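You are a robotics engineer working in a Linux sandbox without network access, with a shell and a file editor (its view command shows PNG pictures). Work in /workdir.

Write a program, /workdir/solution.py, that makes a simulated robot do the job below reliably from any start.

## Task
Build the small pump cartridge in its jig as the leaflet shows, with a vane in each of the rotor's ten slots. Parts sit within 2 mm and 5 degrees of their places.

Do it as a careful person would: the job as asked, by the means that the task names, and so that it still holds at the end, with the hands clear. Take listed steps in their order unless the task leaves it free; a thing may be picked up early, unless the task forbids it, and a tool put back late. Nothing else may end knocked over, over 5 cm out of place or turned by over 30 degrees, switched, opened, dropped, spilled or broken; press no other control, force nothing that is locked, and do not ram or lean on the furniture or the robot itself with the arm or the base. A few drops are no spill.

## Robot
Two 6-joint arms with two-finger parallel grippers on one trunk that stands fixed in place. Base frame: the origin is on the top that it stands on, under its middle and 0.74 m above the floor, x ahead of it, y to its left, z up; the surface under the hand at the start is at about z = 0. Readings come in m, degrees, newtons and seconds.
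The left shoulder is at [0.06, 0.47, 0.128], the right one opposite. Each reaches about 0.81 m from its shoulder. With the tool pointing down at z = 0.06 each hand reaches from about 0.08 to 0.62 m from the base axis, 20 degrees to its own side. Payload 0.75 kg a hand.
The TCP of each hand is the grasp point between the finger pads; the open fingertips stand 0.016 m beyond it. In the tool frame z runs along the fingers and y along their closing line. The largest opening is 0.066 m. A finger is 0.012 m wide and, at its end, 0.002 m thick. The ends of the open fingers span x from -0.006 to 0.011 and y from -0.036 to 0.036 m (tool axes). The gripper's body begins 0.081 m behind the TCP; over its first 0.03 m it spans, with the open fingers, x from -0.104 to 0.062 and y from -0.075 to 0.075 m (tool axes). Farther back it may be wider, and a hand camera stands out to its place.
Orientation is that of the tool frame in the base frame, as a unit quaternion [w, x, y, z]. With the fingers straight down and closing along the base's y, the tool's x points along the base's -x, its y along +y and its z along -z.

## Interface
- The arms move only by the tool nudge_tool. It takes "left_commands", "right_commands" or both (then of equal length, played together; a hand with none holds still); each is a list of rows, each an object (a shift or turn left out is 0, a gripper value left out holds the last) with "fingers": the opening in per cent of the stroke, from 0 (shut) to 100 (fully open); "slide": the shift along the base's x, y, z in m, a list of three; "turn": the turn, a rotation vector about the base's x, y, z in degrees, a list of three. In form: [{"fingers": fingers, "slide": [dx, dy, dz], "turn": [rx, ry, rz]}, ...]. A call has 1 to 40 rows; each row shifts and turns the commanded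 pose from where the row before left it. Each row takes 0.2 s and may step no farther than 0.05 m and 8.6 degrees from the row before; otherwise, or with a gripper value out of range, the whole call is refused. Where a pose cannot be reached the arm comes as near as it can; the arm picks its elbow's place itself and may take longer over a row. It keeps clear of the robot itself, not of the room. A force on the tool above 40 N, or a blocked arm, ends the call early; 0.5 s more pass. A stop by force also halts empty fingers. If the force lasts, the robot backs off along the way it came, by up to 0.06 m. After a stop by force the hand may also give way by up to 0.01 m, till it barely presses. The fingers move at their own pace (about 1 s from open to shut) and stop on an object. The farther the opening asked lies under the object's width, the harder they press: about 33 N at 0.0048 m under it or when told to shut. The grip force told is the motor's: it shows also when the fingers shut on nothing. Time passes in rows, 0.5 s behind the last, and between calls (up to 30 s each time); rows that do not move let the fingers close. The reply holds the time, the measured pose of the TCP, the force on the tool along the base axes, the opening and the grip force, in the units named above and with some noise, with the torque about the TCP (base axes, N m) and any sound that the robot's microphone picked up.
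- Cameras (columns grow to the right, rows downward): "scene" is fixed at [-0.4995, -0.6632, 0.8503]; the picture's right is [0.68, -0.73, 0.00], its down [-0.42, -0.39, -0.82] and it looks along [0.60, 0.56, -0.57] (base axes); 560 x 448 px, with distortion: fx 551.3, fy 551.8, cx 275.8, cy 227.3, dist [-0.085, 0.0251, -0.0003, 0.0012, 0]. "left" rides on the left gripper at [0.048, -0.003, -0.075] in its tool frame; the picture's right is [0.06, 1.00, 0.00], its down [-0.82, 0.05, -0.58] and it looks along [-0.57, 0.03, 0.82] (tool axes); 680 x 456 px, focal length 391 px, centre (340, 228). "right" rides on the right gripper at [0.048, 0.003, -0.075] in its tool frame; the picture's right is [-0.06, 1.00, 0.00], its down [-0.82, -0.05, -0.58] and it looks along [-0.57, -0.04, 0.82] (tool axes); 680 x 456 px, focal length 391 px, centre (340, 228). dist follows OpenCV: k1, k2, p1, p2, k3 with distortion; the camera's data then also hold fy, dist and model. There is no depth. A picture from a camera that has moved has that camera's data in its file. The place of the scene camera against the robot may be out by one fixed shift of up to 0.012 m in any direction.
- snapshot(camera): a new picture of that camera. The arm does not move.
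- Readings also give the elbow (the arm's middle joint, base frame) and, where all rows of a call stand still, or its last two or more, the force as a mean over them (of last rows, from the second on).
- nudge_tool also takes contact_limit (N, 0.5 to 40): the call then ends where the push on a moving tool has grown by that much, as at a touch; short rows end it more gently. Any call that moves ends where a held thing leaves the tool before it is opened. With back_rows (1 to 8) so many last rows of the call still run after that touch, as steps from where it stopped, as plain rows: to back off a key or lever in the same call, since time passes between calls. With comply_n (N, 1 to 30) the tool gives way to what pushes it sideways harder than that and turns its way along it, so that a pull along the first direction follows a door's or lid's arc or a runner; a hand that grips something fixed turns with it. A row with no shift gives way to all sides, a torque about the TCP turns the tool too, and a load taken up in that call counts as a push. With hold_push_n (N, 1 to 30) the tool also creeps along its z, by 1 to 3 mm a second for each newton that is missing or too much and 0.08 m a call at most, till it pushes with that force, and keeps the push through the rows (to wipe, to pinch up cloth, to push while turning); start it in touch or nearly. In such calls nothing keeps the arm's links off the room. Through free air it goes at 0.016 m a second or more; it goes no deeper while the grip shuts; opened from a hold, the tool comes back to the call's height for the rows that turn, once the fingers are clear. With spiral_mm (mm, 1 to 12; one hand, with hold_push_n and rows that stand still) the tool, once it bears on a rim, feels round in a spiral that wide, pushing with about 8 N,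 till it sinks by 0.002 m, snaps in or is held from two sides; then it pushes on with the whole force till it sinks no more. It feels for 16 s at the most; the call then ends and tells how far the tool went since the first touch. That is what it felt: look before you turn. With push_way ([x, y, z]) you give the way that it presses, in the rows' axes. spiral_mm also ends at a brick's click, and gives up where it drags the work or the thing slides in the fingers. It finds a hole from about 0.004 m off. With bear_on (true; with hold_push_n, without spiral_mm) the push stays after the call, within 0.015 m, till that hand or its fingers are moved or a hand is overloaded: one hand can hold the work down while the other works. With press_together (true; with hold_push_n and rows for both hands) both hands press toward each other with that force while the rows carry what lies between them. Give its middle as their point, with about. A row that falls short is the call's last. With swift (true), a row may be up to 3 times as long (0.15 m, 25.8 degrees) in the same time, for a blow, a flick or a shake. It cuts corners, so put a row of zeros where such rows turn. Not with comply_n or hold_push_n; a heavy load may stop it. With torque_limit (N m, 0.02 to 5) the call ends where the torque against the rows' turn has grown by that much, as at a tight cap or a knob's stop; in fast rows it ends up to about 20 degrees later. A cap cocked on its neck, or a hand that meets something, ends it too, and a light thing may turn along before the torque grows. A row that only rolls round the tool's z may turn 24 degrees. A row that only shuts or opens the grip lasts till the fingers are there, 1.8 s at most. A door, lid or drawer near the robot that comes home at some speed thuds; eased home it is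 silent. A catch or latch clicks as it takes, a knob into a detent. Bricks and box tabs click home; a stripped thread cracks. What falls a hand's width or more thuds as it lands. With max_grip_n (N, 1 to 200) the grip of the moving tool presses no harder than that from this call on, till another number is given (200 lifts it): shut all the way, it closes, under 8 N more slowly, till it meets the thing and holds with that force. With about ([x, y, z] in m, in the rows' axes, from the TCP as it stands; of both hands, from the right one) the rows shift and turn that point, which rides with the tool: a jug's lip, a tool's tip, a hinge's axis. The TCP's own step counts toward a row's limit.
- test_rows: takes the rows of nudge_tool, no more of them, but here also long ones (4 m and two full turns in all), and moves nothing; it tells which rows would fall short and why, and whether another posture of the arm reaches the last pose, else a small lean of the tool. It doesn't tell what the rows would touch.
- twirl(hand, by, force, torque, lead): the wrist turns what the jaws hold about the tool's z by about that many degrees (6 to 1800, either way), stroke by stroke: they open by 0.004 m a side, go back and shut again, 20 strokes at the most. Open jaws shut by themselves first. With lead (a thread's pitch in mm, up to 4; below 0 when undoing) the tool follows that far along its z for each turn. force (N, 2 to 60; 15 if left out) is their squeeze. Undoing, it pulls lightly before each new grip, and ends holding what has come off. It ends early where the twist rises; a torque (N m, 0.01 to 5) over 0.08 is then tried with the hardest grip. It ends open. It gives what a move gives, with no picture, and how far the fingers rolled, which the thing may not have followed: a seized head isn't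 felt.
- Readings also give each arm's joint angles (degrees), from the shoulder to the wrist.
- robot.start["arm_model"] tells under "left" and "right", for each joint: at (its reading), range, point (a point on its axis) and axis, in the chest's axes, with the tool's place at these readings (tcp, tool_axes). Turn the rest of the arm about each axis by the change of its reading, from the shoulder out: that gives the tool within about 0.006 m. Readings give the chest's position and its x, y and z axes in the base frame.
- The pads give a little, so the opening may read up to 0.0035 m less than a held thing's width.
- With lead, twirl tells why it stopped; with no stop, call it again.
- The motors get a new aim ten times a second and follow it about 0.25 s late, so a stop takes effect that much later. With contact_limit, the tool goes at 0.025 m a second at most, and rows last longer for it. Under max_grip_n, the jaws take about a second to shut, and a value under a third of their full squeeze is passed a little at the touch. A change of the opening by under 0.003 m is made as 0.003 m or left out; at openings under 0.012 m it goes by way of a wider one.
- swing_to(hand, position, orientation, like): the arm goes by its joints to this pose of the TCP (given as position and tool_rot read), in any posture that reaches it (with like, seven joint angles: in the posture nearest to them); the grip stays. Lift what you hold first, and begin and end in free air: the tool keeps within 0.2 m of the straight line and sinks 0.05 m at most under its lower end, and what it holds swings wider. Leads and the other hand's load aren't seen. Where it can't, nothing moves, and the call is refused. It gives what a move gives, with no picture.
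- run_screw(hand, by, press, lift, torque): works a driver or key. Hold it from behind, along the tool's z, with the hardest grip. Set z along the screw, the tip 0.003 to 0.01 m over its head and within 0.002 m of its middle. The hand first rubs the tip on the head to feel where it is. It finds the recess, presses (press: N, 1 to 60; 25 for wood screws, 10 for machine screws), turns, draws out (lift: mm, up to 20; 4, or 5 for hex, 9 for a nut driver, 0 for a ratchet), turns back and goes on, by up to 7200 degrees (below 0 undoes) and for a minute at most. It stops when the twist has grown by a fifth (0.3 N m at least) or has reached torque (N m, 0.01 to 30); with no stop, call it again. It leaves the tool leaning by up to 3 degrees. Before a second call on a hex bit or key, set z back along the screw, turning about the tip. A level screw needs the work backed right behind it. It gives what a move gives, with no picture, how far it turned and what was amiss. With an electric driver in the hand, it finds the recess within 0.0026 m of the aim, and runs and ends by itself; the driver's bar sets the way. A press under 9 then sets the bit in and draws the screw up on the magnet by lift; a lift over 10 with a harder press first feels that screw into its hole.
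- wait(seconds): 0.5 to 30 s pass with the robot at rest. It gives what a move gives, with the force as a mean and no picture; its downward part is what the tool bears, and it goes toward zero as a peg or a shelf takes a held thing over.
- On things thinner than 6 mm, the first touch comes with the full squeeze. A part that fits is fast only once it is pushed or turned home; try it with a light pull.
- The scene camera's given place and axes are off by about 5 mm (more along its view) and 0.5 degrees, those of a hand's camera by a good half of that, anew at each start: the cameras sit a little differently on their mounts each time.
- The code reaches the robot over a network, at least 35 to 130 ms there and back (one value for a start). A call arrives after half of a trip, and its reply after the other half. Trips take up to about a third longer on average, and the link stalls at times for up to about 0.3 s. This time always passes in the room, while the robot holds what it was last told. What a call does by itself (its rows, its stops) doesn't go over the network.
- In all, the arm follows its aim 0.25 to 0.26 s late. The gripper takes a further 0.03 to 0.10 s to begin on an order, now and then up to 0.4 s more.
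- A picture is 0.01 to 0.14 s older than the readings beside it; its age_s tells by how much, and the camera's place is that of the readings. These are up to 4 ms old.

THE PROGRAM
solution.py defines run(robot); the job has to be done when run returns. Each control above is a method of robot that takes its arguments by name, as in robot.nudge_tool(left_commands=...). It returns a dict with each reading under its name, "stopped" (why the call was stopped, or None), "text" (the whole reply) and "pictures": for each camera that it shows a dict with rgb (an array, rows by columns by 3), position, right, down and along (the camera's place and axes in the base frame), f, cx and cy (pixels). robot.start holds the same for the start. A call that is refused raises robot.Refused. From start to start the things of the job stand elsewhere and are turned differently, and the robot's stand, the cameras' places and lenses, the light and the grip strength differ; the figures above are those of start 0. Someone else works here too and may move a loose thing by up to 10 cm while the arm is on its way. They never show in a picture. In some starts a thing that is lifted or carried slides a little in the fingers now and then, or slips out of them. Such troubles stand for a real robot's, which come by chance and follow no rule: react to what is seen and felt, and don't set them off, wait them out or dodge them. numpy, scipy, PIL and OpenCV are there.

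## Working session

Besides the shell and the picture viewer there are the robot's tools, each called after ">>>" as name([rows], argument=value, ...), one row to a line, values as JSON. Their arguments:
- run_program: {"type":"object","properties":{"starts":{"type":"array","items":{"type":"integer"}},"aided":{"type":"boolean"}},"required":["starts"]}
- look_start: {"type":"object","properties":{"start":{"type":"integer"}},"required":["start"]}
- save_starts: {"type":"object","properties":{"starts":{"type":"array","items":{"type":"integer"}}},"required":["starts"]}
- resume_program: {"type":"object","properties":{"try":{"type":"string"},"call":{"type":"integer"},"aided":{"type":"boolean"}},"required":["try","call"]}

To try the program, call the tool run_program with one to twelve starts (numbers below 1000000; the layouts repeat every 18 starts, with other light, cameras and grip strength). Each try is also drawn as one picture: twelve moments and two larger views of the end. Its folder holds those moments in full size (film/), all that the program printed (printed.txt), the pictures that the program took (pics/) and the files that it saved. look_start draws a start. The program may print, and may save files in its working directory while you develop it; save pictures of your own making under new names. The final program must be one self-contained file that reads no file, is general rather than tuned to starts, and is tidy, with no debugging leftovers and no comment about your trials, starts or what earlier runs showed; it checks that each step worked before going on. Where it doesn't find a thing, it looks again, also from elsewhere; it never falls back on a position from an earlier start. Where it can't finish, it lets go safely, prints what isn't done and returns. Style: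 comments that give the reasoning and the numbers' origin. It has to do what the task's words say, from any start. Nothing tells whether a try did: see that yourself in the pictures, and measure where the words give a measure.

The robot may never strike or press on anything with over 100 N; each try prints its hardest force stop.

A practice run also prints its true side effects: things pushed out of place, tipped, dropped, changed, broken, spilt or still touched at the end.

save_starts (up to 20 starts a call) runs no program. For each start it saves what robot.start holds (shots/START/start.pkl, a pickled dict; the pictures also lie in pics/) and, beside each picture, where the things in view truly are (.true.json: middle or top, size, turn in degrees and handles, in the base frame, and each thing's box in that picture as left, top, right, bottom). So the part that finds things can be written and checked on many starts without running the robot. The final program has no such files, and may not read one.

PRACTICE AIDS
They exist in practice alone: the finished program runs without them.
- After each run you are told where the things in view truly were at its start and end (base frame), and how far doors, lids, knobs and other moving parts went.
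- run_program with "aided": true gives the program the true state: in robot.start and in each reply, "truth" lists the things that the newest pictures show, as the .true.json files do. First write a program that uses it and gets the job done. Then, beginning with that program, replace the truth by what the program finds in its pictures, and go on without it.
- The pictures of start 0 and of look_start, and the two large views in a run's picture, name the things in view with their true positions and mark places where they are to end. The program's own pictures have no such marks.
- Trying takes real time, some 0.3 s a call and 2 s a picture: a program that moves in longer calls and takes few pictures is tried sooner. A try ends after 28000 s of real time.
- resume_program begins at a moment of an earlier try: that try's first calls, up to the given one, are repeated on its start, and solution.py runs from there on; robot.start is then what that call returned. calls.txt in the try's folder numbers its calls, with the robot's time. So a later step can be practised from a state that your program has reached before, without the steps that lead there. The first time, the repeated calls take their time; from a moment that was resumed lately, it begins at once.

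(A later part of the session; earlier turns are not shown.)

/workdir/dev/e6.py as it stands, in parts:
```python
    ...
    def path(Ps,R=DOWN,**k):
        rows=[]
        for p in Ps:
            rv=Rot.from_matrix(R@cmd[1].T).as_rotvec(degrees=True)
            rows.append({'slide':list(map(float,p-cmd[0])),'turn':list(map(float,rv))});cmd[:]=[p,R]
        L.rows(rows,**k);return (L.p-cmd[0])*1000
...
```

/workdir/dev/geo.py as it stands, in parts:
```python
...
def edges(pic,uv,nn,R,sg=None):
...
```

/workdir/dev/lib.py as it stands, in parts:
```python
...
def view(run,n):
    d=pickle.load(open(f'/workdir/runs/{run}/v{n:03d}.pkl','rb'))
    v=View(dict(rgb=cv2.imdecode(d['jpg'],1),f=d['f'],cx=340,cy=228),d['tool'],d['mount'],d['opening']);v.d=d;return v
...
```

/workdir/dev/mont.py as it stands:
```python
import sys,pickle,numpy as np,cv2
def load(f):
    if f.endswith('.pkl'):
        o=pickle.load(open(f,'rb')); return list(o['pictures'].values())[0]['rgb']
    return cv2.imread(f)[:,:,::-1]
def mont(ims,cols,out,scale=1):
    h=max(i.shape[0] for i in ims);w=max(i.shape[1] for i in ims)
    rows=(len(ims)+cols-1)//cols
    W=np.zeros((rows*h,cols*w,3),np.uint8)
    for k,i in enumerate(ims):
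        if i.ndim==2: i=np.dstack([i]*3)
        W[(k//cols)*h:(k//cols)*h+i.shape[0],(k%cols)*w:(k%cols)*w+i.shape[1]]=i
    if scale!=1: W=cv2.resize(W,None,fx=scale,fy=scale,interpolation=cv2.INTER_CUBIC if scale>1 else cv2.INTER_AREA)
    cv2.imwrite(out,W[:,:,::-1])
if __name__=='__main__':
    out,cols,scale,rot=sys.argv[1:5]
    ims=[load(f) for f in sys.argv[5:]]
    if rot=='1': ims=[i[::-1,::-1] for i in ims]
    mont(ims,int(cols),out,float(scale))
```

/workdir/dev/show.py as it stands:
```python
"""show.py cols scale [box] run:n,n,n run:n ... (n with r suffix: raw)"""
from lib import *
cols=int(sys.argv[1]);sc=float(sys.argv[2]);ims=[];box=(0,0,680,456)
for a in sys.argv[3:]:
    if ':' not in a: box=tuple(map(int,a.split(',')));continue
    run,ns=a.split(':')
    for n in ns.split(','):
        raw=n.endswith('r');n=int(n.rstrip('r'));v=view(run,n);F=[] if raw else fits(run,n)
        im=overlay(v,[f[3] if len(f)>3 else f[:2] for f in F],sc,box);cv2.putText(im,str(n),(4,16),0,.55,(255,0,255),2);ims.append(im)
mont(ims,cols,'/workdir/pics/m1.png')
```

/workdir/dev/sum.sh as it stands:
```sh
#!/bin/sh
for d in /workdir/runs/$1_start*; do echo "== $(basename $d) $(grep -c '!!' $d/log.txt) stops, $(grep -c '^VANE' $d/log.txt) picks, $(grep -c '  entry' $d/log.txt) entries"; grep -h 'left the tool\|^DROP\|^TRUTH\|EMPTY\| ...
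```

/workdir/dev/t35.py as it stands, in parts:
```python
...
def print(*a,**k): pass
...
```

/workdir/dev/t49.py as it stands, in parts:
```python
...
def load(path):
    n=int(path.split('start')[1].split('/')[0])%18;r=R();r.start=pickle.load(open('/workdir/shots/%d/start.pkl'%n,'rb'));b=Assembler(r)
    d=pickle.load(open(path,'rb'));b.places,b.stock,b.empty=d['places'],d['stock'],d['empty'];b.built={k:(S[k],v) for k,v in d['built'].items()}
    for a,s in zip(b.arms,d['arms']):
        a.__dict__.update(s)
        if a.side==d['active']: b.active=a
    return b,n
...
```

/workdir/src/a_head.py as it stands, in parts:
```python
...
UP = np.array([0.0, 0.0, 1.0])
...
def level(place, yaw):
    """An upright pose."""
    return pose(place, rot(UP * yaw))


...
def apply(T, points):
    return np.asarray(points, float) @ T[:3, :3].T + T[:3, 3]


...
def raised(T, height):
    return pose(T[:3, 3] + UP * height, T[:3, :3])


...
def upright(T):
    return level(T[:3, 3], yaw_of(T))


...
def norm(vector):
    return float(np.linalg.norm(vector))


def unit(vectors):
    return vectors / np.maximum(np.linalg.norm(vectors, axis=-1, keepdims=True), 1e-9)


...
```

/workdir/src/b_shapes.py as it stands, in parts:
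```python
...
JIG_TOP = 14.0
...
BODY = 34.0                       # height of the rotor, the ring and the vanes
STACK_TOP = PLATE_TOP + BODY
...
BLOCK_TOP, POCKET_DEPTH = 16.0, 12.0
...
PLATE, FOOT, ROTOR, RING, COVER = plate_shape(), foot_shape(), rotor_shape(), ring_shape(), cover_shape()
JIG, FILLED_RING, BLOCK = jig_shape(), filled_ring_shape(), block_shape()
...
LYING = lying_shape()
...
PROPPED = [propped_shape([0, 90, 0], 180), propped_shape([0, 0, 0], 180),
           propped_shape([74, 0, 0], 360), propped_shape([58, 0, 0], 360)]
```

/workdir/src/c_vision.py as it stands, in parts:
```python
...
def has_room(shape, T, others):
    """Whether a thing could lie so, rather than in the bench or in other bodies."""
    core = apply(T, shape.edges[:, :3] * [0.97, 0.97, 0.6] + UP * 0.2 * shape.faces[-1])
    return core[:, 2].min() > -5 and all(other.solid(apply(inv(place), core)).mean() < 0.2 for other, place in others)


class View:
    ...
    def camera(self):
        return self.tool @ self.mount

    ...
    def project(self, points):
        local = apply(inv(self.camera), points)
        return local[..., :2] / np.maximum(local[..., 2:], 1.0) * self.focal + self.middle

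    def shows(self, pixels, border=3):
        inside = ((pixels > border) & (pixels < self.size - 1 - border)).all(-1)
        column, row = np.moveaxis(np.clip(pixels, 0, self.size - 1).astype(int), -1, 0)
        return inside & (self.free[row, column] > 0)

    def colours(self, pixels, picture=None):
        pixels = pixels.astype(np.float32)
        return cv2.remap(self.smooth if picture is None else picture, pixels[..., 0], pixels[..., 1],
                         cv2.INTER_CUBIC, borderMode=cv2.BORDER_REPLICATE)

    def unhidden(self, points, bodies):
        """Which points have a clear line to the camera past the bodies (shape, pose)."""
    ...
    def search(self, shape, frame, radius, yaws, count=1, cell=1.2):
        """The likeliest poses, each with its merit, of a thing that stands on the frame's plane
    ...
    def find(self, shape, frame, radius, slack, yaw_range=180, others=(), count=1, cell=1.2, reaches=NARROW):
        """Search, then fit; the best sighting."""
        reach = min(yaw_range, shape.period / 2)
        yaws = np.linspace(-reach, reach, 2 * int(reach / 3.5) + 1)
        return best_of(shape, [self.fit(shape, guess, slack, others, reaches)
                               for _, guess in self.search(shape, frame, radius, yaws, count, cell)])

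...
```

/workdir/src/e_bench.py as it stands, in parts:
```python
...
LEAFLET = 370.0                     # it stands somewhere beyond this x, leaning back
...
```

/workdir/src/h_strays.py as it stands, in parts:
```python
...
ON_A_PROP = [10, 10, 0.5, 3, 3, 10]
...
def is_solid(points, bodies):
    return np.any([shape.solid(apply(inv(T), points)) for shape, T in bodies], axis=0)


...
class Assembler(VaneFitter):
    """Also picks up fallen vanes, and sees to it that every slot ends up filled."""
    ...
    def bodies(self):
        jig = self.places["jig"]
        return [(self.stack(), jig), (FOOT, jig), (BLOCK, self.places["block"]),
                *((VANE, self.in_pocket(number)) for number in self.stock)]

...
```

>>> run_program(starts=[0,1,5,12,13,15], aided=true)

```text
start 0: the program ran to its end; ended at 2940 s after 1436 calls; force stops 0; side effects: none; picture: runs/058_start0/film.png
truly, at the start (base frame, m): slotted rotor middle [0.333, 0.179, 0.017], turned 109.0 degrees; small cam ring middle [0.122, 0.123, 0.017], turned 135.0 degrees; inlet cover middle [0.39, 0.047, 0.014], turned 22.0 degrees; small vane middle [0.156, -0.067, 0.021], turned 19.0 degrees; small vane middle [0.166, -0.096, 0.021], turned 19.0 degrees; small vane middle [0.175, -0.124, 0.021], turned 19.0 degrees; small vane middle [0.185, -0.152, 0.021], turned 19.0 degrees; small vane middle [0.195, -0.181, 0.021], turned 19.0 degrees; small vane middle [0.192, -0.055, 0.021], turned 19.0 degrees; small vane middle [0.201, -0.083, 0.021], turned 19.0 degrees; small vane middle [0.211, -0.112, 0.021], turned 19.0 degrees; small vane middle [0.221, -0.14, 0.021], turned 19.0 degrees; small vane middle [0.231, -0.168, 0.021], turned 19.0 degrees; outlet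 plate middle [0.27, 0.05, 0.041], turned -90.0 degrees; leaflet middle [0.573, 0.087, 0.133], turned -91.0 degrees; vane block middle [0.193, -0.118, 0.008], turned -71.0 degrees
truly, at the end (base frame, m): slotted rotor middle [0.27, 0.05, 0.049], turned 165.0 degrees; small cam ring middle [0.27, 0.05, 0.049], turned -88.0 degrees; inlet cover middle [0.39, 0.047, 0.014], turned 22.0 degrees; vane block middle [0.204, -0.109, 0.008], turned -70.0 degrees; outlet plate middle [0.27, 0.05, 0.041], turned -88.0 degrees; box of nitrile gloves middle [0.62, -0.48, 0.033], turned -98.0 degrees; lid middle [0.62, 0.61, 0.153], turned -80.0 degrees

start 1: the program ran to its end; ended at 1198 s after 624 calls; force stops 0; side effects: none; picture: runs/058_start1/film.png
truly, at the start (base frame, m): slotted rotor middle [0.461, 0.345, 0.017], turned -161.0 degrees; small cam ring middle [0.206, 0.384, 0.017], turned 45.0 degrees; inlet cover middle [0.397, 0.178, 0.014], turned 62.0 degrees; outlet plate middle [0.27, 0.05, 0.041], turned -90.0 degrees; leaflet middle [0.605, -0.026, 0.133], turned -91.0 degrees; vane block middle [0.129, -0.011, 0.008], turned -94.0 degrees
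truly, at the end (base frame, m): slotted rotor middle [0.27, 0.05, 0.049], turned 15.0 degrees; small cam ring middle [0.27, 0.05, 0.049], turned -90.0 degrees; inlet cover middle [0.397, 0.178, 0.014], turned 62.0 degrees; outlet plate middle [0.27, 0.05, 0.041], turned -90.0 degrees; box of nitrile gloves middle [0.62, -0.48, 0.033], turned -98.0 degrees; lid middle [0.62, 0.61, 0.153], turned -80.0 degrees

start 5: the program ran to its end; ended at 2717 s after 1430 calls; force stops 0; side effects: none; picture: runs/058_start5/film.png
truly, at the start (base frame, m): slotted rotor middle [0.04, 0.198, 0.017], turned -147.0 degrees; small cam ring middle [0.302, 0.461, 0.017], turned -63.0 degrees; inlet cover middle [0.293, 0.291, 0.014], turned 155.0 degrees; small vane middle [0.205, -0.033, 0.021], turned 23.0 degrees; small vane middle [0.216, -0.06, 0.021], turned 23.0 degrees; small vane middle [0.228, -0.088, 0.021], turned 23.0 degrees; small vane middle [0.24, -0.116, 0.021], turned 23.0 degrees; small vane middle [0.251, -0.143, 0.021], turned 23.0 degrees; small vane middle [0.24, -0.018, 0.021], turned 23.0 degrees; small vane middle [0.251, -0.045, 0.021], turned 23.0 degrees; small vane middle [0.263, -0.073, 0.021], turned 23.0 degrees; small vane middle [0.275, -0.101, 0.021], turned 23.0 degrees; small vane middle [0.286, -0.128, 0.021], turned 23.0 degrees; outlet plate middle [0.27, 0.15, 0.041], turned -90.0 degrees; vane block middle [0.245, -0.08, 0.008], turned -67.0 degrees; leaflet middle [0.535, 0.079, 0.133], turned -71.0 degrees
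truly, at the end (base frame, m): slotted rotor middle [0.27, 0.15, 0.049], turned 163.0 degrees; small cam ring middle [0.27, 0.15, 0.049], turned -90.0 degrees; inlet cover middle [0.293, 0.291, 0.014], turned 155.0 degrees; small vane middle [0.245, 0.141, 0.049], turned -162.0 degrees; small vane middle [0.254, 0.128, 0.049], turned -127.0 degrees; small vane middle [0.271, 0.124, 0.049], turned 94.0 degrees; small vane middle [0.295, 0.159, 0.049], turned 18.0 degrees; outlet plate middle [0.27, 0.15, 0.041], turned -90.0 degrees; vane block middle [0.249, -0.085, 0.008], turned -66.0 degrees; box of nitrile gloves middle [0.62, -0.38, 0.033], turned -98.0 degrees; leaflet middle [0.535, 0.079, 0.133], turned -71.0 degrees

start 12: the program ran to its end; ended at 1331 s after 719 calls; force stops 0; side effects: none; picture: runs/058_start12/film.png
truly, at the start (base frame, m): slotted rotor middle [0.263, 0.272, 0.017], turned 156.0 degrees; small cam ring middle [0.093, 0.148, 0.017], turned 167.0 degrees; inlet cover middle [0.387, 0.082, 0.014], turned -99.0 degrees; small vane middle [0.257, -0.024, 0.021], turned -31.0 degrees; small vane middle [0.241, -0.05, 0.021], turned -31.0 degrees; small vane middle [0.226, -0.076, 0.021], turned -31.0 degrees; small vane middle [0.21, -0.101, 0.021], turned -31.0 degrees; small vane middle [0.194, -0.127, 0.021], turned -31.0 degrees; small vane middle [0.289, -0.044, 0.021], turned -31.0 degrees; small vane middle [0.274, -0.07, 0.021], turned -31.0 degrees; small vane middle [0.258, -0.095, 0.021], turned -31.0 degrees; small vane middle [0.242, -0.121, 0.021], turned -31.0 degrees; small vane middle [0.227, -0.147, 0.021], turned -31.0 degrees; vane block middle [0.242, -0.086, 0.008], turned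 -121.0 degrees; outlet plate middle [0.27, 0.15, 0.041], turned -90.0 degrees; leaflet middle [0.584, 0.142, 0.133], turned -84.0 degrees
truly, at the end (base frame, m): slotted rotor middle [0.27, 0.15, 0.049], turned 83.0 degrees; small cam ring middle [0.27, 0.15, 0.049], turned 94.0 degrees; inlet cover middle [0.387, 0.082, 0.014], turned -99.0 degrees; small vane middle [0.244, 0.145, 0.049], turned -171.0 degrees; small vane middle [0.245, 0.162, 0.049], turned 153.0 degrees; small vane middle [0.273, 0.177, 0.049], turned 81.0 degrees; small vane middle [0.296, 0.156, 0.049], turned 9.0 degrees; small vane middle [0.283, 0.128, 0.049], turned -61.0 degrees; small vane middle [0.252, 0.13, 0.049], turned -135.0 degrees; small vane middle [0.256, 0.174, 0.049], turned 117.0 degrees; small vane middle [0.288, 0.17, 0.049], turned 45.0 degrees; small vane middle [0.295, 0.139, 0.049], turned -27.0 degrees; small vane middle [0.224, -0.033, 0.005], turned 65.0 degrees; outlet plate middle [0.27, 0.15, 0.041], turned -86.0 degrees; vane block middle [0.238, -0.089, 0.008], turned -122.0 degrees; box of nitrile gloves middle [0.62, -0.38, 0.033], turned -98.0 degrees

start 13: the program ran to its end; ended at 2749 s after 1316 calls; force stops 1, the hardest at 40 N; side effects: none; picture: runs/058_start13/film.png
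truly, at the start (base frame, m): slotted rotor middle [0.091, 0.081, 0.017], turned -116.0 degrees; small cam ring middle [0.251, 0.24, 0.017], turned 156.0 degrees; inlet cover middle [0.457, 0.316, 0.014], turned -124.0 degrees; small vane middle [0.242, -0.114, 0.021], turned -1.0 degrees; small vane middle [0.242, -0.144, 0.021], turned -1.0 degrees; small vane middle [0.241, -0.174, 0.021], turned -1.0 degrees; small vane middle [0.241, -0.204, 0.021], turned -1.0 degrees; small vane middle [0.24, -0.234, 0.021], turned -1.0 degrees; small vane middle [0.28, -0.115, 0.021], turned -1.0 degrees; small vane middle [0.28, -0.145, 0.021], turned -1.0 degrees; small vane middle [0.279, -0.175, 0.021], turned -1.0 degrees; small vane middle [0.279, -0.205, 0.021], turned -1.0 degrees; small vane middle [0.278, -0.235, 0.021], turned -1.0 degrees; outlet plate middle [0.27, 0.05, 0.041], turned -90.0 degrees; leaflet middle [0.496, -0.128, 0.133], turned -97.0 degrees; vane block middle [0.26, -0.174, 0.008], turned -91.0 degrees
truly, at the end (base frame, m): slotted rotor middle [0.27, 0.05, 0.049], turned -126.0 degrees; small cam ring middle [0.27, 0.05, 0.049], turned 89.0 degrees; inlet cover middle [0.457, 0.316, 0.014], turned -124.0 degrees; small vane middle [0.245, 0.058, 0.049], turned 163.0 degrees; small vane middle [0.27, 0.078, 0.049], turned 89.0 degrees; small vane middle [0.286, 0.072, 0.049], turned 53.0 degrees; small vane middle [0.274, -0.168, 0.021], turned 124.0 degrees; vane block middle [0.269, -0.167, 0.008], turned -90.0 degrees; leaflet middle [0.514, -0.129, 0.133], turned -97.0 degrees; outlet plate middle [0.27, 0.05, 0.041], turned -91.0 degrees; lid middle [0.62, 0.61, 0.153], turned -80.0 degrees; box of nitrile gloves middle [0.62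, -0.48, 0.033], turned -98.0 degrees

start 15: the program ran to its end; ended at 1124 s after 584 calls; force stops 0; side effects: none; picture: runs/058_start15/film.png
truly, at the start (base frame, m): slotted rotor middle [0.128, 0.049, 0.017], turned 19.0 degrees; small cam ring middle [0.226, 0.189, 0.017], turned 147.0 degrees; inlet cover middle [0.414, 0.302, 0.014], turned -167.0 degrees; small vane middle [0.335, -0.133, 0.021], turned 19.0 degrees; small vane middle [0.345, -0.161, 0.021], turned 19.0 degrees; small vane middle [0.355, -0.189, 0.021], turned 19.0 degrees; small vane middle [0.351, -0.063, 0.021], turned 19.0 degrees; small vane middle [0.361, -0.092, 0.021], turned 19.0 degrees; small vane middle [0.371, -0.12, 0.021], turned 19.0 degrees; small vane middle [0.381, -0.148, 0.021], turned 19.0 degrees; small vane middle [0.391, -0.177, 0.021], turned 19.0 degrees; outlet plate middle [0.27, 0.05, 0.041], turned -90.0 degrees; vane block middle [0.353, -0.126, 0.008], turned -71.0 degrees; leaflet middle [0.548, -0.064, 0.133], turned -91.0 degrees; box of nitrile gloves middle [0.62, -0.48, 0.033], turned -98.0 degrees
truly, at the end (base frame, m): slotted rotor middle [0.27, 0.05, 0.049], turned -20.0 degrees; small cam ring middle [0.27, 0.05, 0.049], turned 90.0 degrees; inlet cover middle [0.414, 0.302, 0.014], turned -167.0 degrees; small vane middle [0.295, 0.041, 0.049], turned 160.0 degrees; small vane middle [0.37, -0.152, 0.021], turned -144.0 degrees; vane block middle [0.356, -0.127, 0.008], turned -69.0 degrees; outlet plate middle [0.27, 0.05, 0.041], turned -90.0 degrees; box of nitrile gloves middle [0.62, -0.48, 0.033], turned -98.0 degrees; lid middle [0.62, 0.61, 0.153], turned -80.0 degrees
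```

```bash
cd /workdir; sh dev/sum.sh 058 | grep -v '^ *[0-9]* STRAY\|STATION\|TRIM\|EMPTY\|^ *[0-9]* DROP\|slipped out\|TRUTH.*, 180, 34\|TRUTH.*, [0-9], 34' | sed 's/ t0.0)/)/; s/\([0-9]\.[0-9]\)[0-9]*/\1/g; s/^ *1 //' | cut -c1-110 | awk '/^==/{n=0} {n++; if(n<48) print}'
```

```text
== 058_start0 5 stops, 16 picks, 27 entries
TRUTH [([354.0, -143.0, 5.0], 155.0, 90, 10)]
FOUND None views 70 72 cpu 16
FOUND (1, '(359.7 -146.8 2.7 y155.2)') views 78 86 cpu 34
RESCUE right False (359.7 -146.8 2.7 y-24.8) 13.7 7 -90 8.9
DRAG right (359.7 -146.8 2.7 y155.2) [ 0. 22.  0.] 9.0 0
TRUTH [([357.0, -140.0, 1.0], 65.0, 90, 3)]
FOUND (0, '(361.9 -143.6 3.0 y154.1)') views 87 89 cpu 1
RESCUE right True (361.9 -143.6 3.0 y-25.9) 9.3 7 -90 8.6
TRUTH [([212.0, -111.0, 42.0], 19.0, 0, 33)]
swing -0.1
RESCUED 1 time 1149.1
TRUTH [([274.0, -48.0, 1.0], 34.0, 90, 3)]
FOUND (0, '(279.4 -50.9 3.7 y125.4)') views 105 107 cpu 1
RESCUE right True (279.4 -50.9 3.7 y125.4) 6.5 7 -90 7.5
swing 0.1
swing 4.0
RESCUED 2 time 1368.0
TRUTH [([321.0, -106.0, 5.0], -102.0, 90, 10)]
FOUND None views 126 127 cpu 16
FOUND (1, '(326.8 -109.9 2.9 y128.7)') views 133 139 cpu 40
RESCUE right False (326.8 -109.9 2.9 y128.7) 31.6 7 -90 11.7
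DRAG right (326.8 -109.9 2.9 y128.7) [ 0. 22.  0.] 9.0 0
TRUTH [([302.0, -123.0, 1.0], 39.0, 90, 3)]
FOUND (0, '(307.0 -126.6 3.1 y128.1)') views 140 142 cpu 1
RESCUE right True (307.0 -126.6 3.1 y128.1) 15.5 7 -90 10.3
TRUTH [([215.0, -108.0, 40.0], -160.0, 179, 34)]
swing 0.5
TRUTH [([217.0, -108.0, 38.0], -160.0, 172, 34)]
swing 0.0
TRUTH [([217.0, -111.0, 37.0], -161.0, 156, 32)]
swing -0.6
TRUTH [([219.0, -116.0, 43.0], -161.0, 137, 27)]
swing -0.0
TRUTH [([216.0, -113.0, 17.0], -159.0, 90, 3)]
FOUND (0, '(221.9 -114.4 18.5 y110.4)') views 157 159 cpu 1
RESCUE right True (221.9 -114.4 18.5 y110.4) 105.8 7 -90 8.7
CLEAR right (260.0 -240.0 3.6 y-0.0) 12.7 3.8 10
TRUTH [([255.0, -239.0, 1.0], 91.0, 90, 3)]
FOUND (0, '(259.6 -240.7 3.6 y0.1)') views 162 164 cpu 1
RESCUE right True (259.6 -240.7 3.6 y-179.9) 5.9 7 -90 11.5
TRUTH [([215.0, -112.0, 42.0], -161.0, 178, 34)]
swing -0.0
RESCUED 3 time 1965.4
TRUTH [([328.0, -63.0, 1.0], 4.0, 90, 3)]
FOUND None views 180 182 cpu 24
FOUND (0, '(333.9 -65.7 3.4 y93.7)') views 188 190 cpu 1
== 058_start1 0 stops, 11 picks, 12 entries
RESCUED 1 time 814.6
TRUTH [([166.0, -61.0, 5.0], -107.0, 90, 10)]
FOUND None views 78 84 cpu 16
FOUND None views 90 110 cpu 92
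Not done: the vanes, the cover, setting the plate square, as 1 of the slots could not be filled.
DONE time 1198.4 165.2
== 058_start12 1 stops, 11 picks, 13 entries
 !! t180.7 left stopped in row 7 (left hand): the held thing left the tool; the commanded pose is now the meas
TRUTH [([219.0, -161.0, 17.0], -116.0, 90, 3)]
FOUND (0, '(216.0 -162.8 15.7 y-25.4)') views 68 70 cpu 1
RESCUE right True (216.0 -162.8 15.7 y154.6) 105.3 7 -90 11.6
CLEAR right (260.0 -280.0 0.5 y-90.0) 11.2 3.4 10
TRUTH [([263.0, -279.0, 1.0], -180.0, 90, 3)]
FOUND (0, '(259.5 -279.9 0.5 y88.5)') views 73 75 cpu 1
RESCUE right True (259.5 -279.9 0.5 y88.5) 7.9 7 -90 11.2
TRUTH [([251.0, -101.0, 41.0], -31.0, 178, 34)]
TRUTH [([253.0, -94.0, 43.0], -30.0, 178, 35)]
swing 0.2
RESCUED 1 time 983.8
TRUTH [([224.0, -33.0, 5.0], 65.0, 90, 10)]
FOUND None views 95 97 cpu 16
FOUND None views 103 116 cpu 88
Not done: the vanes, the cover, setting the plate square, as 1 of the slots could not be filled.
DONE time 1330.9 179.6
== 058_start13 9 stops, 14 picks, 18 entries
TRUTH [([288.0, -26.0, 10.0], -162.0, 118, 20)]
FOUND None views 70 74 cpu 17
FOUND (4, '(289.6 -29.8 -0.3 y-155.8)') views 80 84 cpu 15
RESCUE right False (289.6 -29.8 -0.3 y-155.8) inf 7 -90 11.8
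DRAG right (289.6 -29.8 -0.3 y-155.8) [ 0. 22.  0.] 11.0 0
TRUTH [([290.0, -29.0, 9.0], -156.0, 117, 18)]
FOUND (0, '(289.1 -29.6 0.1 y114.6)') views 85 88 cpu 2
RESCUE right True (289.1 -29.6 0.1 y114.6) 96.9 6 90 9.4
CLEAR right (140.0 -280.0 0.1 y180.0) 18.3 1.1 10
TRUTH [([338.0, -72.0, 1.0], -179.0, 90, 3)]
The vanes: stopped in row 4 (right hand): the force on the tool passed its limit at 40 N (the readings are fro
FOUND (0, '(337.2 -74.0 0.1 y91.2)') views 93 95 cpu 1
RESCUE right True (337.2 -74.0 0.1 y91.2) 114.9 6 90 9.6
CLEAR right (260.0 -320.0 0.1 y180.0) 16.4 1.4 10
TRUTH [([262.0, -318.0, 1.0], -91.0, 90, 3)]
FOUND (0, '(260.7 -319.1 0.1 y-0.3)') views 98 100 cpu 1
RESCUE right True (260.7 -319.1 0.1 y179.7) 8.8 7 -90 5.7
swing 0.0
RESCUED 1 time 1320.6
TRUTH [([307.0, -162.0, 1.0], -177.0, 90, 3)]
FOUND (0, '(306.8 -163.1 -0.3 y93.5)') views 117 119 cpu 1
RESCUE right True (306.8 -163.1 -0.3 y93.5) 104.7 7 -90 12.2
CLEAR right (140.0 -280.0 -0.3 y-0.0) 13.2 3.5 34
TRUTH [([143.0, -278.0, 1.0], 89.0, 90, 3)]
FOUND (0, '(141.5 -278.9 -0.3 y-1.4)') views 122 124 cpu 1
RESCUE right True (141.5 -278.9 -0.3 y178.6) 13.2 2 -90 8.9
swing 1.9
TRUTH [([243.0, -176.0, 42.0], -179.0, 11, 34)]
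swing 3.6
RESCUED 2 time 1621.3
TRUTH [([265.0, -48.0, 1.0], -35.0, 90, 3)]
FOUND (0, '(264.3 -50.3 -0.1 y55.5)') views 144 147 cpu 2
RESCUE right True (264.3 -50.3 -0.1 y55.5) 106.9 7 -90 10.6
CLEAR right (180.0 -320.0 -0.1 y-90.0) 13.2 4.0 10
TRUTH [([181.0, -319.0, 1.0], 180.0, 90, 3)]
FOUND (0, '(179.2 -319.7 -0.1 y90.0)') views 150 152 cpu 1
RESCUE right True (179.2 -319.7 -0.1 y90.0) 8.6 2 -90 9.6
The vanes: the right arm does not get there.
FOUND (0, '(179.1 -319.6 -0.1 y90.1)') views 156 158 cpu 1
RESCUE right True (179.1 -319.6 -0.1 y-89.9) 11.6 2 -90 10.9
swing 1.9
TRUTH [([247.0, -172.0, 40.0], -180.0, 12, 34)]
swing 4.2
RESCUED 3 time 2004.3
TRUTH [([273.0, -43.0, 1.0], -128.0, 90, 3)]
FOUND (0, '(272.9 -44.6 -0.4 y142.4)') views 178 180 cpu 1
== 058_start15 1 stops, 10 picks, 11 entries
TRUTH [([370.0, -152.0, 21.0], -144.0, 90, 10)]
FOUND None views 71 73 cpu 12
FOUND None views 79 98 cpu 92
Not done: the vanes, the cover, setting the plate square, as 1 of the slots could not be filled.
DONE time 1123.6 141.1
== 058_start5 5 stops, 13 picks, 28 entries
TRUTH [([270.0, 32.0, 1.0], -11.0, 90, 3)]
FOUND (0, '(277.5 34.0 2.0 y78.8)') views 67 69 cpu 1
RESCUE right True (277.5 34.0 2.0 y78.8) 107.5 7 -90 8.7
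CLEAR left (300.0 40.0 2.0 y135.0) 19.0 3.1 10
TRUTH [([292.0, 39.0, 1.0], -135.0, 90, 3)]
FOUND (0, '(299.4 41.3 2.0 y136.8)') views 72 74 cpu 1
RESCUE right True (299.4 41.3 2.0 y136.8) 17.3 7 -90 8.7
TRUTH [([259.0, -76.0, 41.0], 23.0, 178, 34)]
TRUTH [([260.0, -76.0, 39.0], 23.0, 178, 35)]
swing 0.1
TRUTH [([260.0, -74.0, 21.0], 23.0, 175, 34)]
RESCUED 1 time 1020.9
TRUTH [([312.0, 44.0, 1.0], -56.0, 90, 3)]
FOUND (0, '(307.1 42.6 1.0 y33.5)') views 93 95 cpu 1
RESCUE right True (307.1 42.6 1.0 y33.5) 115.7 7 -90 10.1
CLEAR right (300.0 40.0 1.0 y135.0) 14.2 2.9 10
TRUTH [([305.0, 42.0, 1.0], 45.0, 90, 3)]
FOUND (0, '(298.4 41.9 1.0 y133.4)') views 98 100 cpu 1
RESCUE right True (298.4 41.9 1.0 y133.4) 16.8 7 -90 11.0
TRUTH [([258.0, -75.0, 40.0], -158.0, 178, 35)]
swing 0.4
TRUTH [([261.0, -76.0, 37.0], -158.0, 172, 34)]
swing 0.0
TRUTH [([262.0, -78.0, 40.0], -158.0, 163, 34)]
TRUTH [([258.0, -79.0, 41.0], -157.0, 162, 33)]
TRUTH [([261.0, -77.0, 42.0], -158.0, 163, 33)]
swing -0.0
TRUTH [([263.0, -81.0, 40.0], -159.0, 151, 31)]
swing -0.7
TRUTH [([264.0, -79.0, 17.0], -147.0, 90, 3)]
FOUND (0, '(258.7 -79.6 14.7 y124.0)') views 119 126 cpu 21
RESCUE right True (258.7 -79.6 14.7 y124.0) 105.8 7 -90 5.8
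CLEAR right (300.0 -280.0 0.9 y-90.0) 12.9 4.0 10
TRUTH [([305.0, -277.0, 1.0], -179.0, 90, 3)]
TRUTH [([355.0, -330.0, 1.0], -180.0, 90, 3)]
FOUND None views 129 137 cpu 17
The vanes: it is not where it was put.
FOUND (0, '(349.6 -330.0 0.9 y89.7)') views 141 143 cpu 1
RESCUE right True (349.6 -330.0 0.9 y89.7) 22.1 7 -90 8.2
swing 0.0
swing 2.9
TRUTH [([263.0, -77.0, 39.0], 24.0, 12, 34)]
swing 5.2
The vanes: it has turned between the pads.
TRUTH [([252.0, -62.0, 17.0], 41.0, 90, 3)]
FOUND (0, '(245.6 -61.6 15.4 y131.3)') views 152 154 cpu 1
```

```bash
cd /workdir/dev && python3 show.py 4 0.6 058_start1:78r,79r,80r,81r 058_start12:95r,96r,97r,103r 058_start15:71r,72r,73r,79r 058_start0:70r,71r,126r,127r
```

```text
(no output)
```

View /workdir/pics/m1.png

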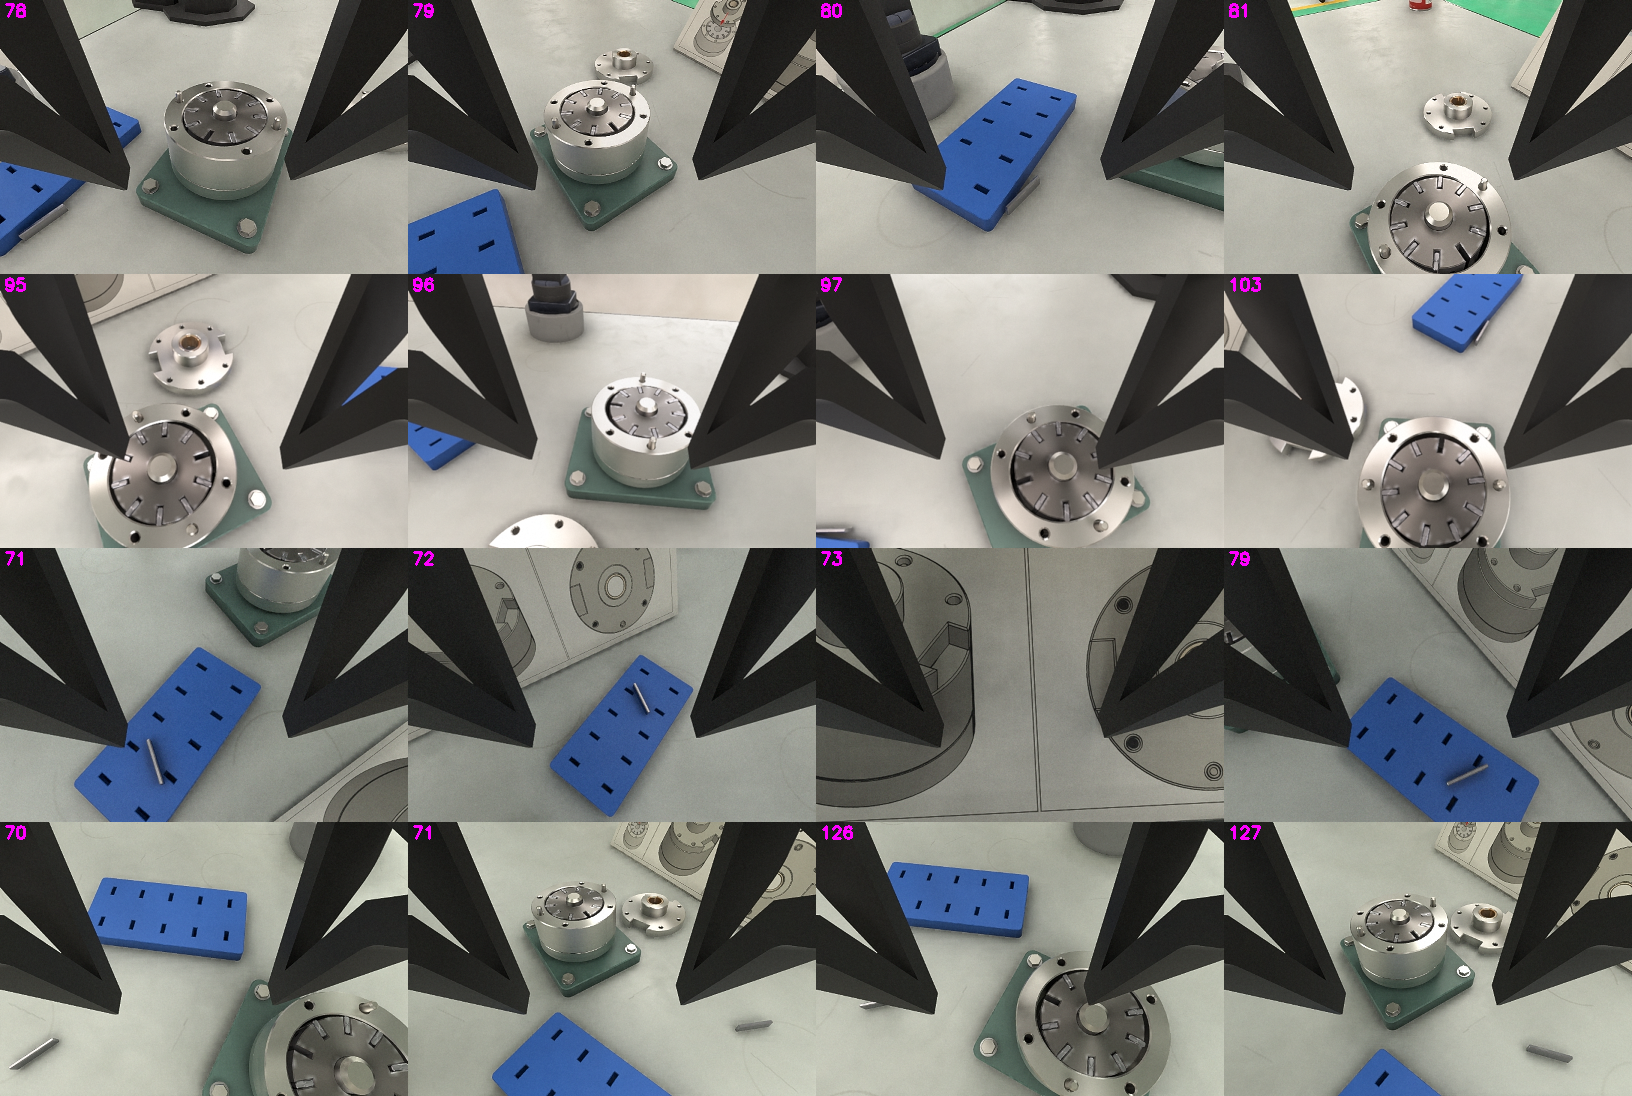

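```bash
cd /workdir/dev && cat t45.py; ls ../runs/05[5-8]_*/stray*.pkl | wc -l
```

```text
from t44 import *
R=pickle.load(open('/tmp/c44.pkl','rb'));FP=[]
f=lambda x:' '.join('%.2f'%a for a in x)
for run,i,res in R:
    D=pickle.load(open(f'/workdir/runs/{run}/drops.pkl','rb'));r=D[i];jig=r['places']['jig']
    off=jig[:3,3]-np.array([round((jig[0,3]-20)/50)*50+20,round(jig[1,3]/50)*50,0])
    allv=[t for rr in D[:i+1] for n,T in rr['views'] for t in T]
    mid=lambda c:apply(c['pose'],SHAPES[c['k']].edges[:,:3].mean(0))
    d=lambda c,t:norm((mid(c)-off-np.array(t['centre'])*1000)*[1,1,.5])
    key=lambda c:-min(c['sc'][:2])
    near=sorted([c for c in res if d(c,r['truth'])<16],key=key)
    print(cls(r['truth']),run[9:],r['views'][0][0],*[('|',NM[c['k']],'v%d r%d'%(c['vi'],c['rank']),f(c['sc']),'col %.2f'%c['col'][c['vi']]) for c in near[:1]][0] if near else '-')
    for c in sorted([c for c in res if all(d(c,t)>22 for t in allv) and min(c['seen'][:2])>=50],key=key)[:2]:
        if -key(c)>.45: print('      false',NM[c['k']],f(c['sc']),c['seen'][:2],f(c['col'][:2]),np.round(mid(c)-off))
190
```

```bash
cd /workdir/dev && cat > t56.py <<'E'
from lib import *
import re,os,multiprocessing as mp
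cv2.setNumThreads(1)
S={s.name:s for s in (ROTOR,FILLED_RING,COVER)}
class R: pass
def state(run,rec):
    n=int(run.split('start')[1])%18;r=R();r.start=pickle.load(open('/workdir/shots/%d/start.pkl'%n,'rb'));b=Assembler(r)
    b.places,b.stock=dict(rec['places']),set(rec['stock']);b.built={k:(S[k],v) for k,v in rec['built'].items()};return b
def cases():
    """(run, record, view numbers, [(centre in the arm's frame, height)])"""
    out=[]
    for d in sorted(glob.glob('/workdir/runs/05[678]_start*')):
        run=os.path.basename(d);spans={int(a):int(c) for a,c in re.findall(r'views (\d+) (\d+) cpu',open(d+'/log.txt').read())}
        for p in sorted(glob.glob(d+'/stray*.pkl')):
            rec=pickle.load(open(p,'rb'));T=rec.get('truth2') or []
            if rec['n']+1 not in spans: continue
            T=[(np.array(t[0],float),t[3] if len(t)>3 else 0) for t in T]
            out.append((run,rec,list(range(rec['n']+1,spans[rec['n']+1]+1)),T))
    for d in sorted(glob.glob('/workdir/runs/055_start*')):
        run=os.path.basename(d);D=pickle.load(open(d+'/drops.pkl','rb'))
        for i,r in enumerate(D):
            f=lambda t:(np.array(t['centre'])*1000,round((t['foot_top_z'][1]-t['foot_top_z'][0])*1000))
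            allv={tuple(np.round(f(t)[0]/8)):f(t) for n,T in r['views'] for t in T if t['name']=='small vane' and (t['tilt']>12 or not(.019<t['centre'][2]<.023 or abs(t['centre'][2]-.049)<.002))}
            out.append((run,r,[n for n,T in r['views']],list(allv.values())))
    return out
def offset(rec):
    jig=rec['places']['jig'];return jig[:3,3]-np.array([round((jig[0,3]-20)/50)*50+20,round(jig[1,3]/50)*50,0])
if __name__=='__main__':
    J=[];seen=set()
    for run,rec,ns,T in cases():
        b=None
        for n in ns:
            props=[t for t in T if t[1]>4.5 and t[0][2]<85]
            if not props: continue
            b=b or state(run,rec);v=view(run,n)
            vis=[t for t in props if v.unhidden((t[0]+offset(rec)+[0,0,t[1]*.4])[None]+[[0,0,0],[9,0,0],[-9,0,0],[0,9,0],[0,-9,0]],b.bodies()).sum()>=4 and norm(v.camera[:3,3]-t[0])<330]
            key=(run,tuple(np.round(props[0][0]/10)))
            if sum(j[0]==key for j in J)<8: J.append((key,run,rec,n,T,vis))
    pickle.dump(J,open('/tmp/j56.pkl','wb'))
    import collections
    c=collections.Counter((j[1],tuple(t[0].round()),t[1]) for j in J for t in j[5]);print(len(J),sum(bool(j[5]) for j in J))
    for k,v in c.items(): print(k[0],np.array(k[1]),k[2],v)
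E
python3 t56.py
```

```text
275 165
056_start13 [ 203. -235.    5.] 10 8
056_start15 [ 318. -205.    5.] 10 4
056_start15 [ 335. -198.   15.] 30 5
056_start2 [329. -50.  33.] 34 8
056_start2 [330. -66.  28.] 25 4
056_start5 [172. 100.   5.] 10 4
056_start9 [223. -68.  43.] 34 1
057_start15 [ 316. -172.    5.] 10 2
057_start2 [213. -39.   5.] 10 8
057_start2 [288. -10.  45.] 34 3
057_start2 [291. -14.  38.] 34 2
057_start3 [234. 266.   5.] 10 3
057_start7 [171.  60.  42.] 34 3
057_start9 [ 255. -110.   21.] 10 4
057_start9 [ 256. -109.   21.] 10 1
057_start9 [293. -14.   5.] 10 2
058_start0 [ 354. -143.    5.] 10 5
058_start0 [ 321. -106.    5.] 10 5
058_start0 [331. -71.   5.] 10 6
058_start1 [166. -61.   5.] 10 3
058_start12 [224. -33.   5.] 10 2
058_start13 [288. -26.  10.] 20 8
058_start13 [ 274. -168.   21.] 10 6
058_start15 [ 370. -152.   21.] 10 6
058_start5 [230.  62.   5.] 10 4
055_start0 [ 225. -168.   28.] 35 4
055_start0 [ 226. -168.   28.] 35 1
055_start0 [ 226. -167.   28.] 36 1
055_start0 [ 200. -161.   33.] 34 4
055_start12 [273. 123.  83.] 34 4
055_start12 [240. -86.  21.] 10 4
055_start12 [240. -87.  21.] 10 1
055_start12 [350. -91.   6.] 13 6
055_start12 [313. -61.  10.] 20 5
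055_start13 [278. -41.   5.] 10 4
055_start15 [ 287. -168.    5.] 10 4
055_start2 [357.  -4.   9.] 19 4
055_start2 [290.  14.  33.] 34 6
055_start2 [290.  15.  33.] 34 6
055_start2 [276. 167.  71.] 13 4
055_start5 [233. -18.  21.] 10 5
055_start7 [256.  56.   7.] 14 6
```

```bash
cd /workdir/dev && cat > t57.py <<'E'
from t56 import *
SHAPES=[LYING]+PROPPED
def axis_of(shape):
    p=shape.edges[:,:3];m=(p.max(0)+p.min(0))/2;a=np.linalg.svd(p-m,full_matrices=False)[2][0];return m,a
AX=[axis_of(s) for s in SHAPES]
def stopped(k):
    shape=SHAPES[k];m,a=AX[k];e=shape.edges;e=e[abs(e[:,3:6]@a)>0.9];t=(e[:,:3]-m)@a
    if abs(a[2])>.9: return shape
    st=e.copy();st[:,:3]+=np.outer(np.sign(t)*(BODY/2+2),a);st[:,3:6]=np.cross(UP,a)
    st[:,2]=np.clip(st[:,2],0,shape.faces[-1])
    return shape._replace(edges=np.vstack([shape.edges,st]))
ST=[stopped(k) for k in range(len(SHAPES))]
def feats(v,k,T):
    shape=SHAPES[k];m,a=AX[k];e=shape.edges;p=e[abs(e[:,3:6]@a)>0.9,:3]-m
    corners=np.unique(np.round(p-np.outer(p@a,a),1),axis=0)
    corners=np.array([c for i,c in enumerate(corners) if all(norm(c-d)>1 for d in corners[:i])])
    lines=np.array([(c+d)/2 for c,d in combinations(corners,2)])  # middles of the four faces, and the axis twice
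    def col(ts):
        px=v.project(apply(T,m+lines[:,None]+np.array(ts)[None,:,None]*a));return np.median(v.colours(px),axis=1),v.shows(px,0).mean()
    ins,_=col(np.arange(-13,14,2.));A,sa=col(np.arange(21,30,2.));B,sb=col(-np.arange(21,30,2.))
    d=np.minimum(np.linalg.norm(ins-A,axis=1),np.linalg.norm(ins-B,axis=1))
    ratio=ins.min(1)/np.maximum(ins.max(1),1)
    return d.max(),np.sort(d)[-3],ratio.max(),min(sa,sb),ins.mean()
def job(j):
    key,run,rec,n,T,vis=j;b=state(run,rec);v=view(run,n);off=offset(rec);res=[];t0=time.process_time()
    jig,block,others=upright(b.places['jig']),upright(b.places['block']),b.bodies()
    ray=v.camera[:3,:3]@unit(np.array([0,-.2,1]));point=v.camera[:3,3]+ray*(jig[2,3]-v.camera[2,3])/ray[2]
    bench=level((*point[:2],jig[2,3]),0)
    beds=(raised(jig,STACK_TOP),46),(raised(jig,JIG_TOP),80),(raised(block,BLOCK_TOP),80),(bench,170)
    for k,(bi,(bed,radius)) in product(range(1,5),enumerate(beds)):
        shape=SHAPES[k]
        for rank,(merit,guess) in enumerate(v.search(ST[k],bed,radius,np.arange(0,shape.period,9),8,1.3)):
            if guess[0,3]>LEAFLET+40: continue
            if (bed is bench or is_solid(apply(guess,-2*UP),others)) and has_room(shape,guess,others):
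                s=v.find(shape,guess,5,ON_A_PROP,8,others,cell=1.0)
                if s.score>.2:
                    mid=apply(s.pose,AX[k][0]);d=[norm((mid-off-t[0])*[1,1,.5]) for t in T]
                    res.append(dict(k=k,bed=bi,rank=rank,merit=merit,pose=s.pose,sc=s.score,seen=s.seen,f=feats(v,k,s.pose),d=min(d),dv=min([norm((mid-off-t[0])*[1,1,.5]) for t in vis]+[99]),mid=mid-off))
    return run,n,[(t[0].round().tolist(),t[1]) for t in vis],res,time.process_time()-t0
if __name__=='__main__':
    J=pickle.load(open('/tmp/j56.pkl','rb'))
    J=[j for j in J if j[5]]
    with mp.Pool(2) as pool: Rr=pool.map(job,J,1)
    pickle.dump(Rr,open('/tmp/r57.pkl','wb'));print(np.mean([r[4] for r in Rr]))
E
time timeout 560 python3 t57.py
```

```text
5.33123578692121
real	7m49.271s
user	14m39.430s
sys	0m8.048s
```

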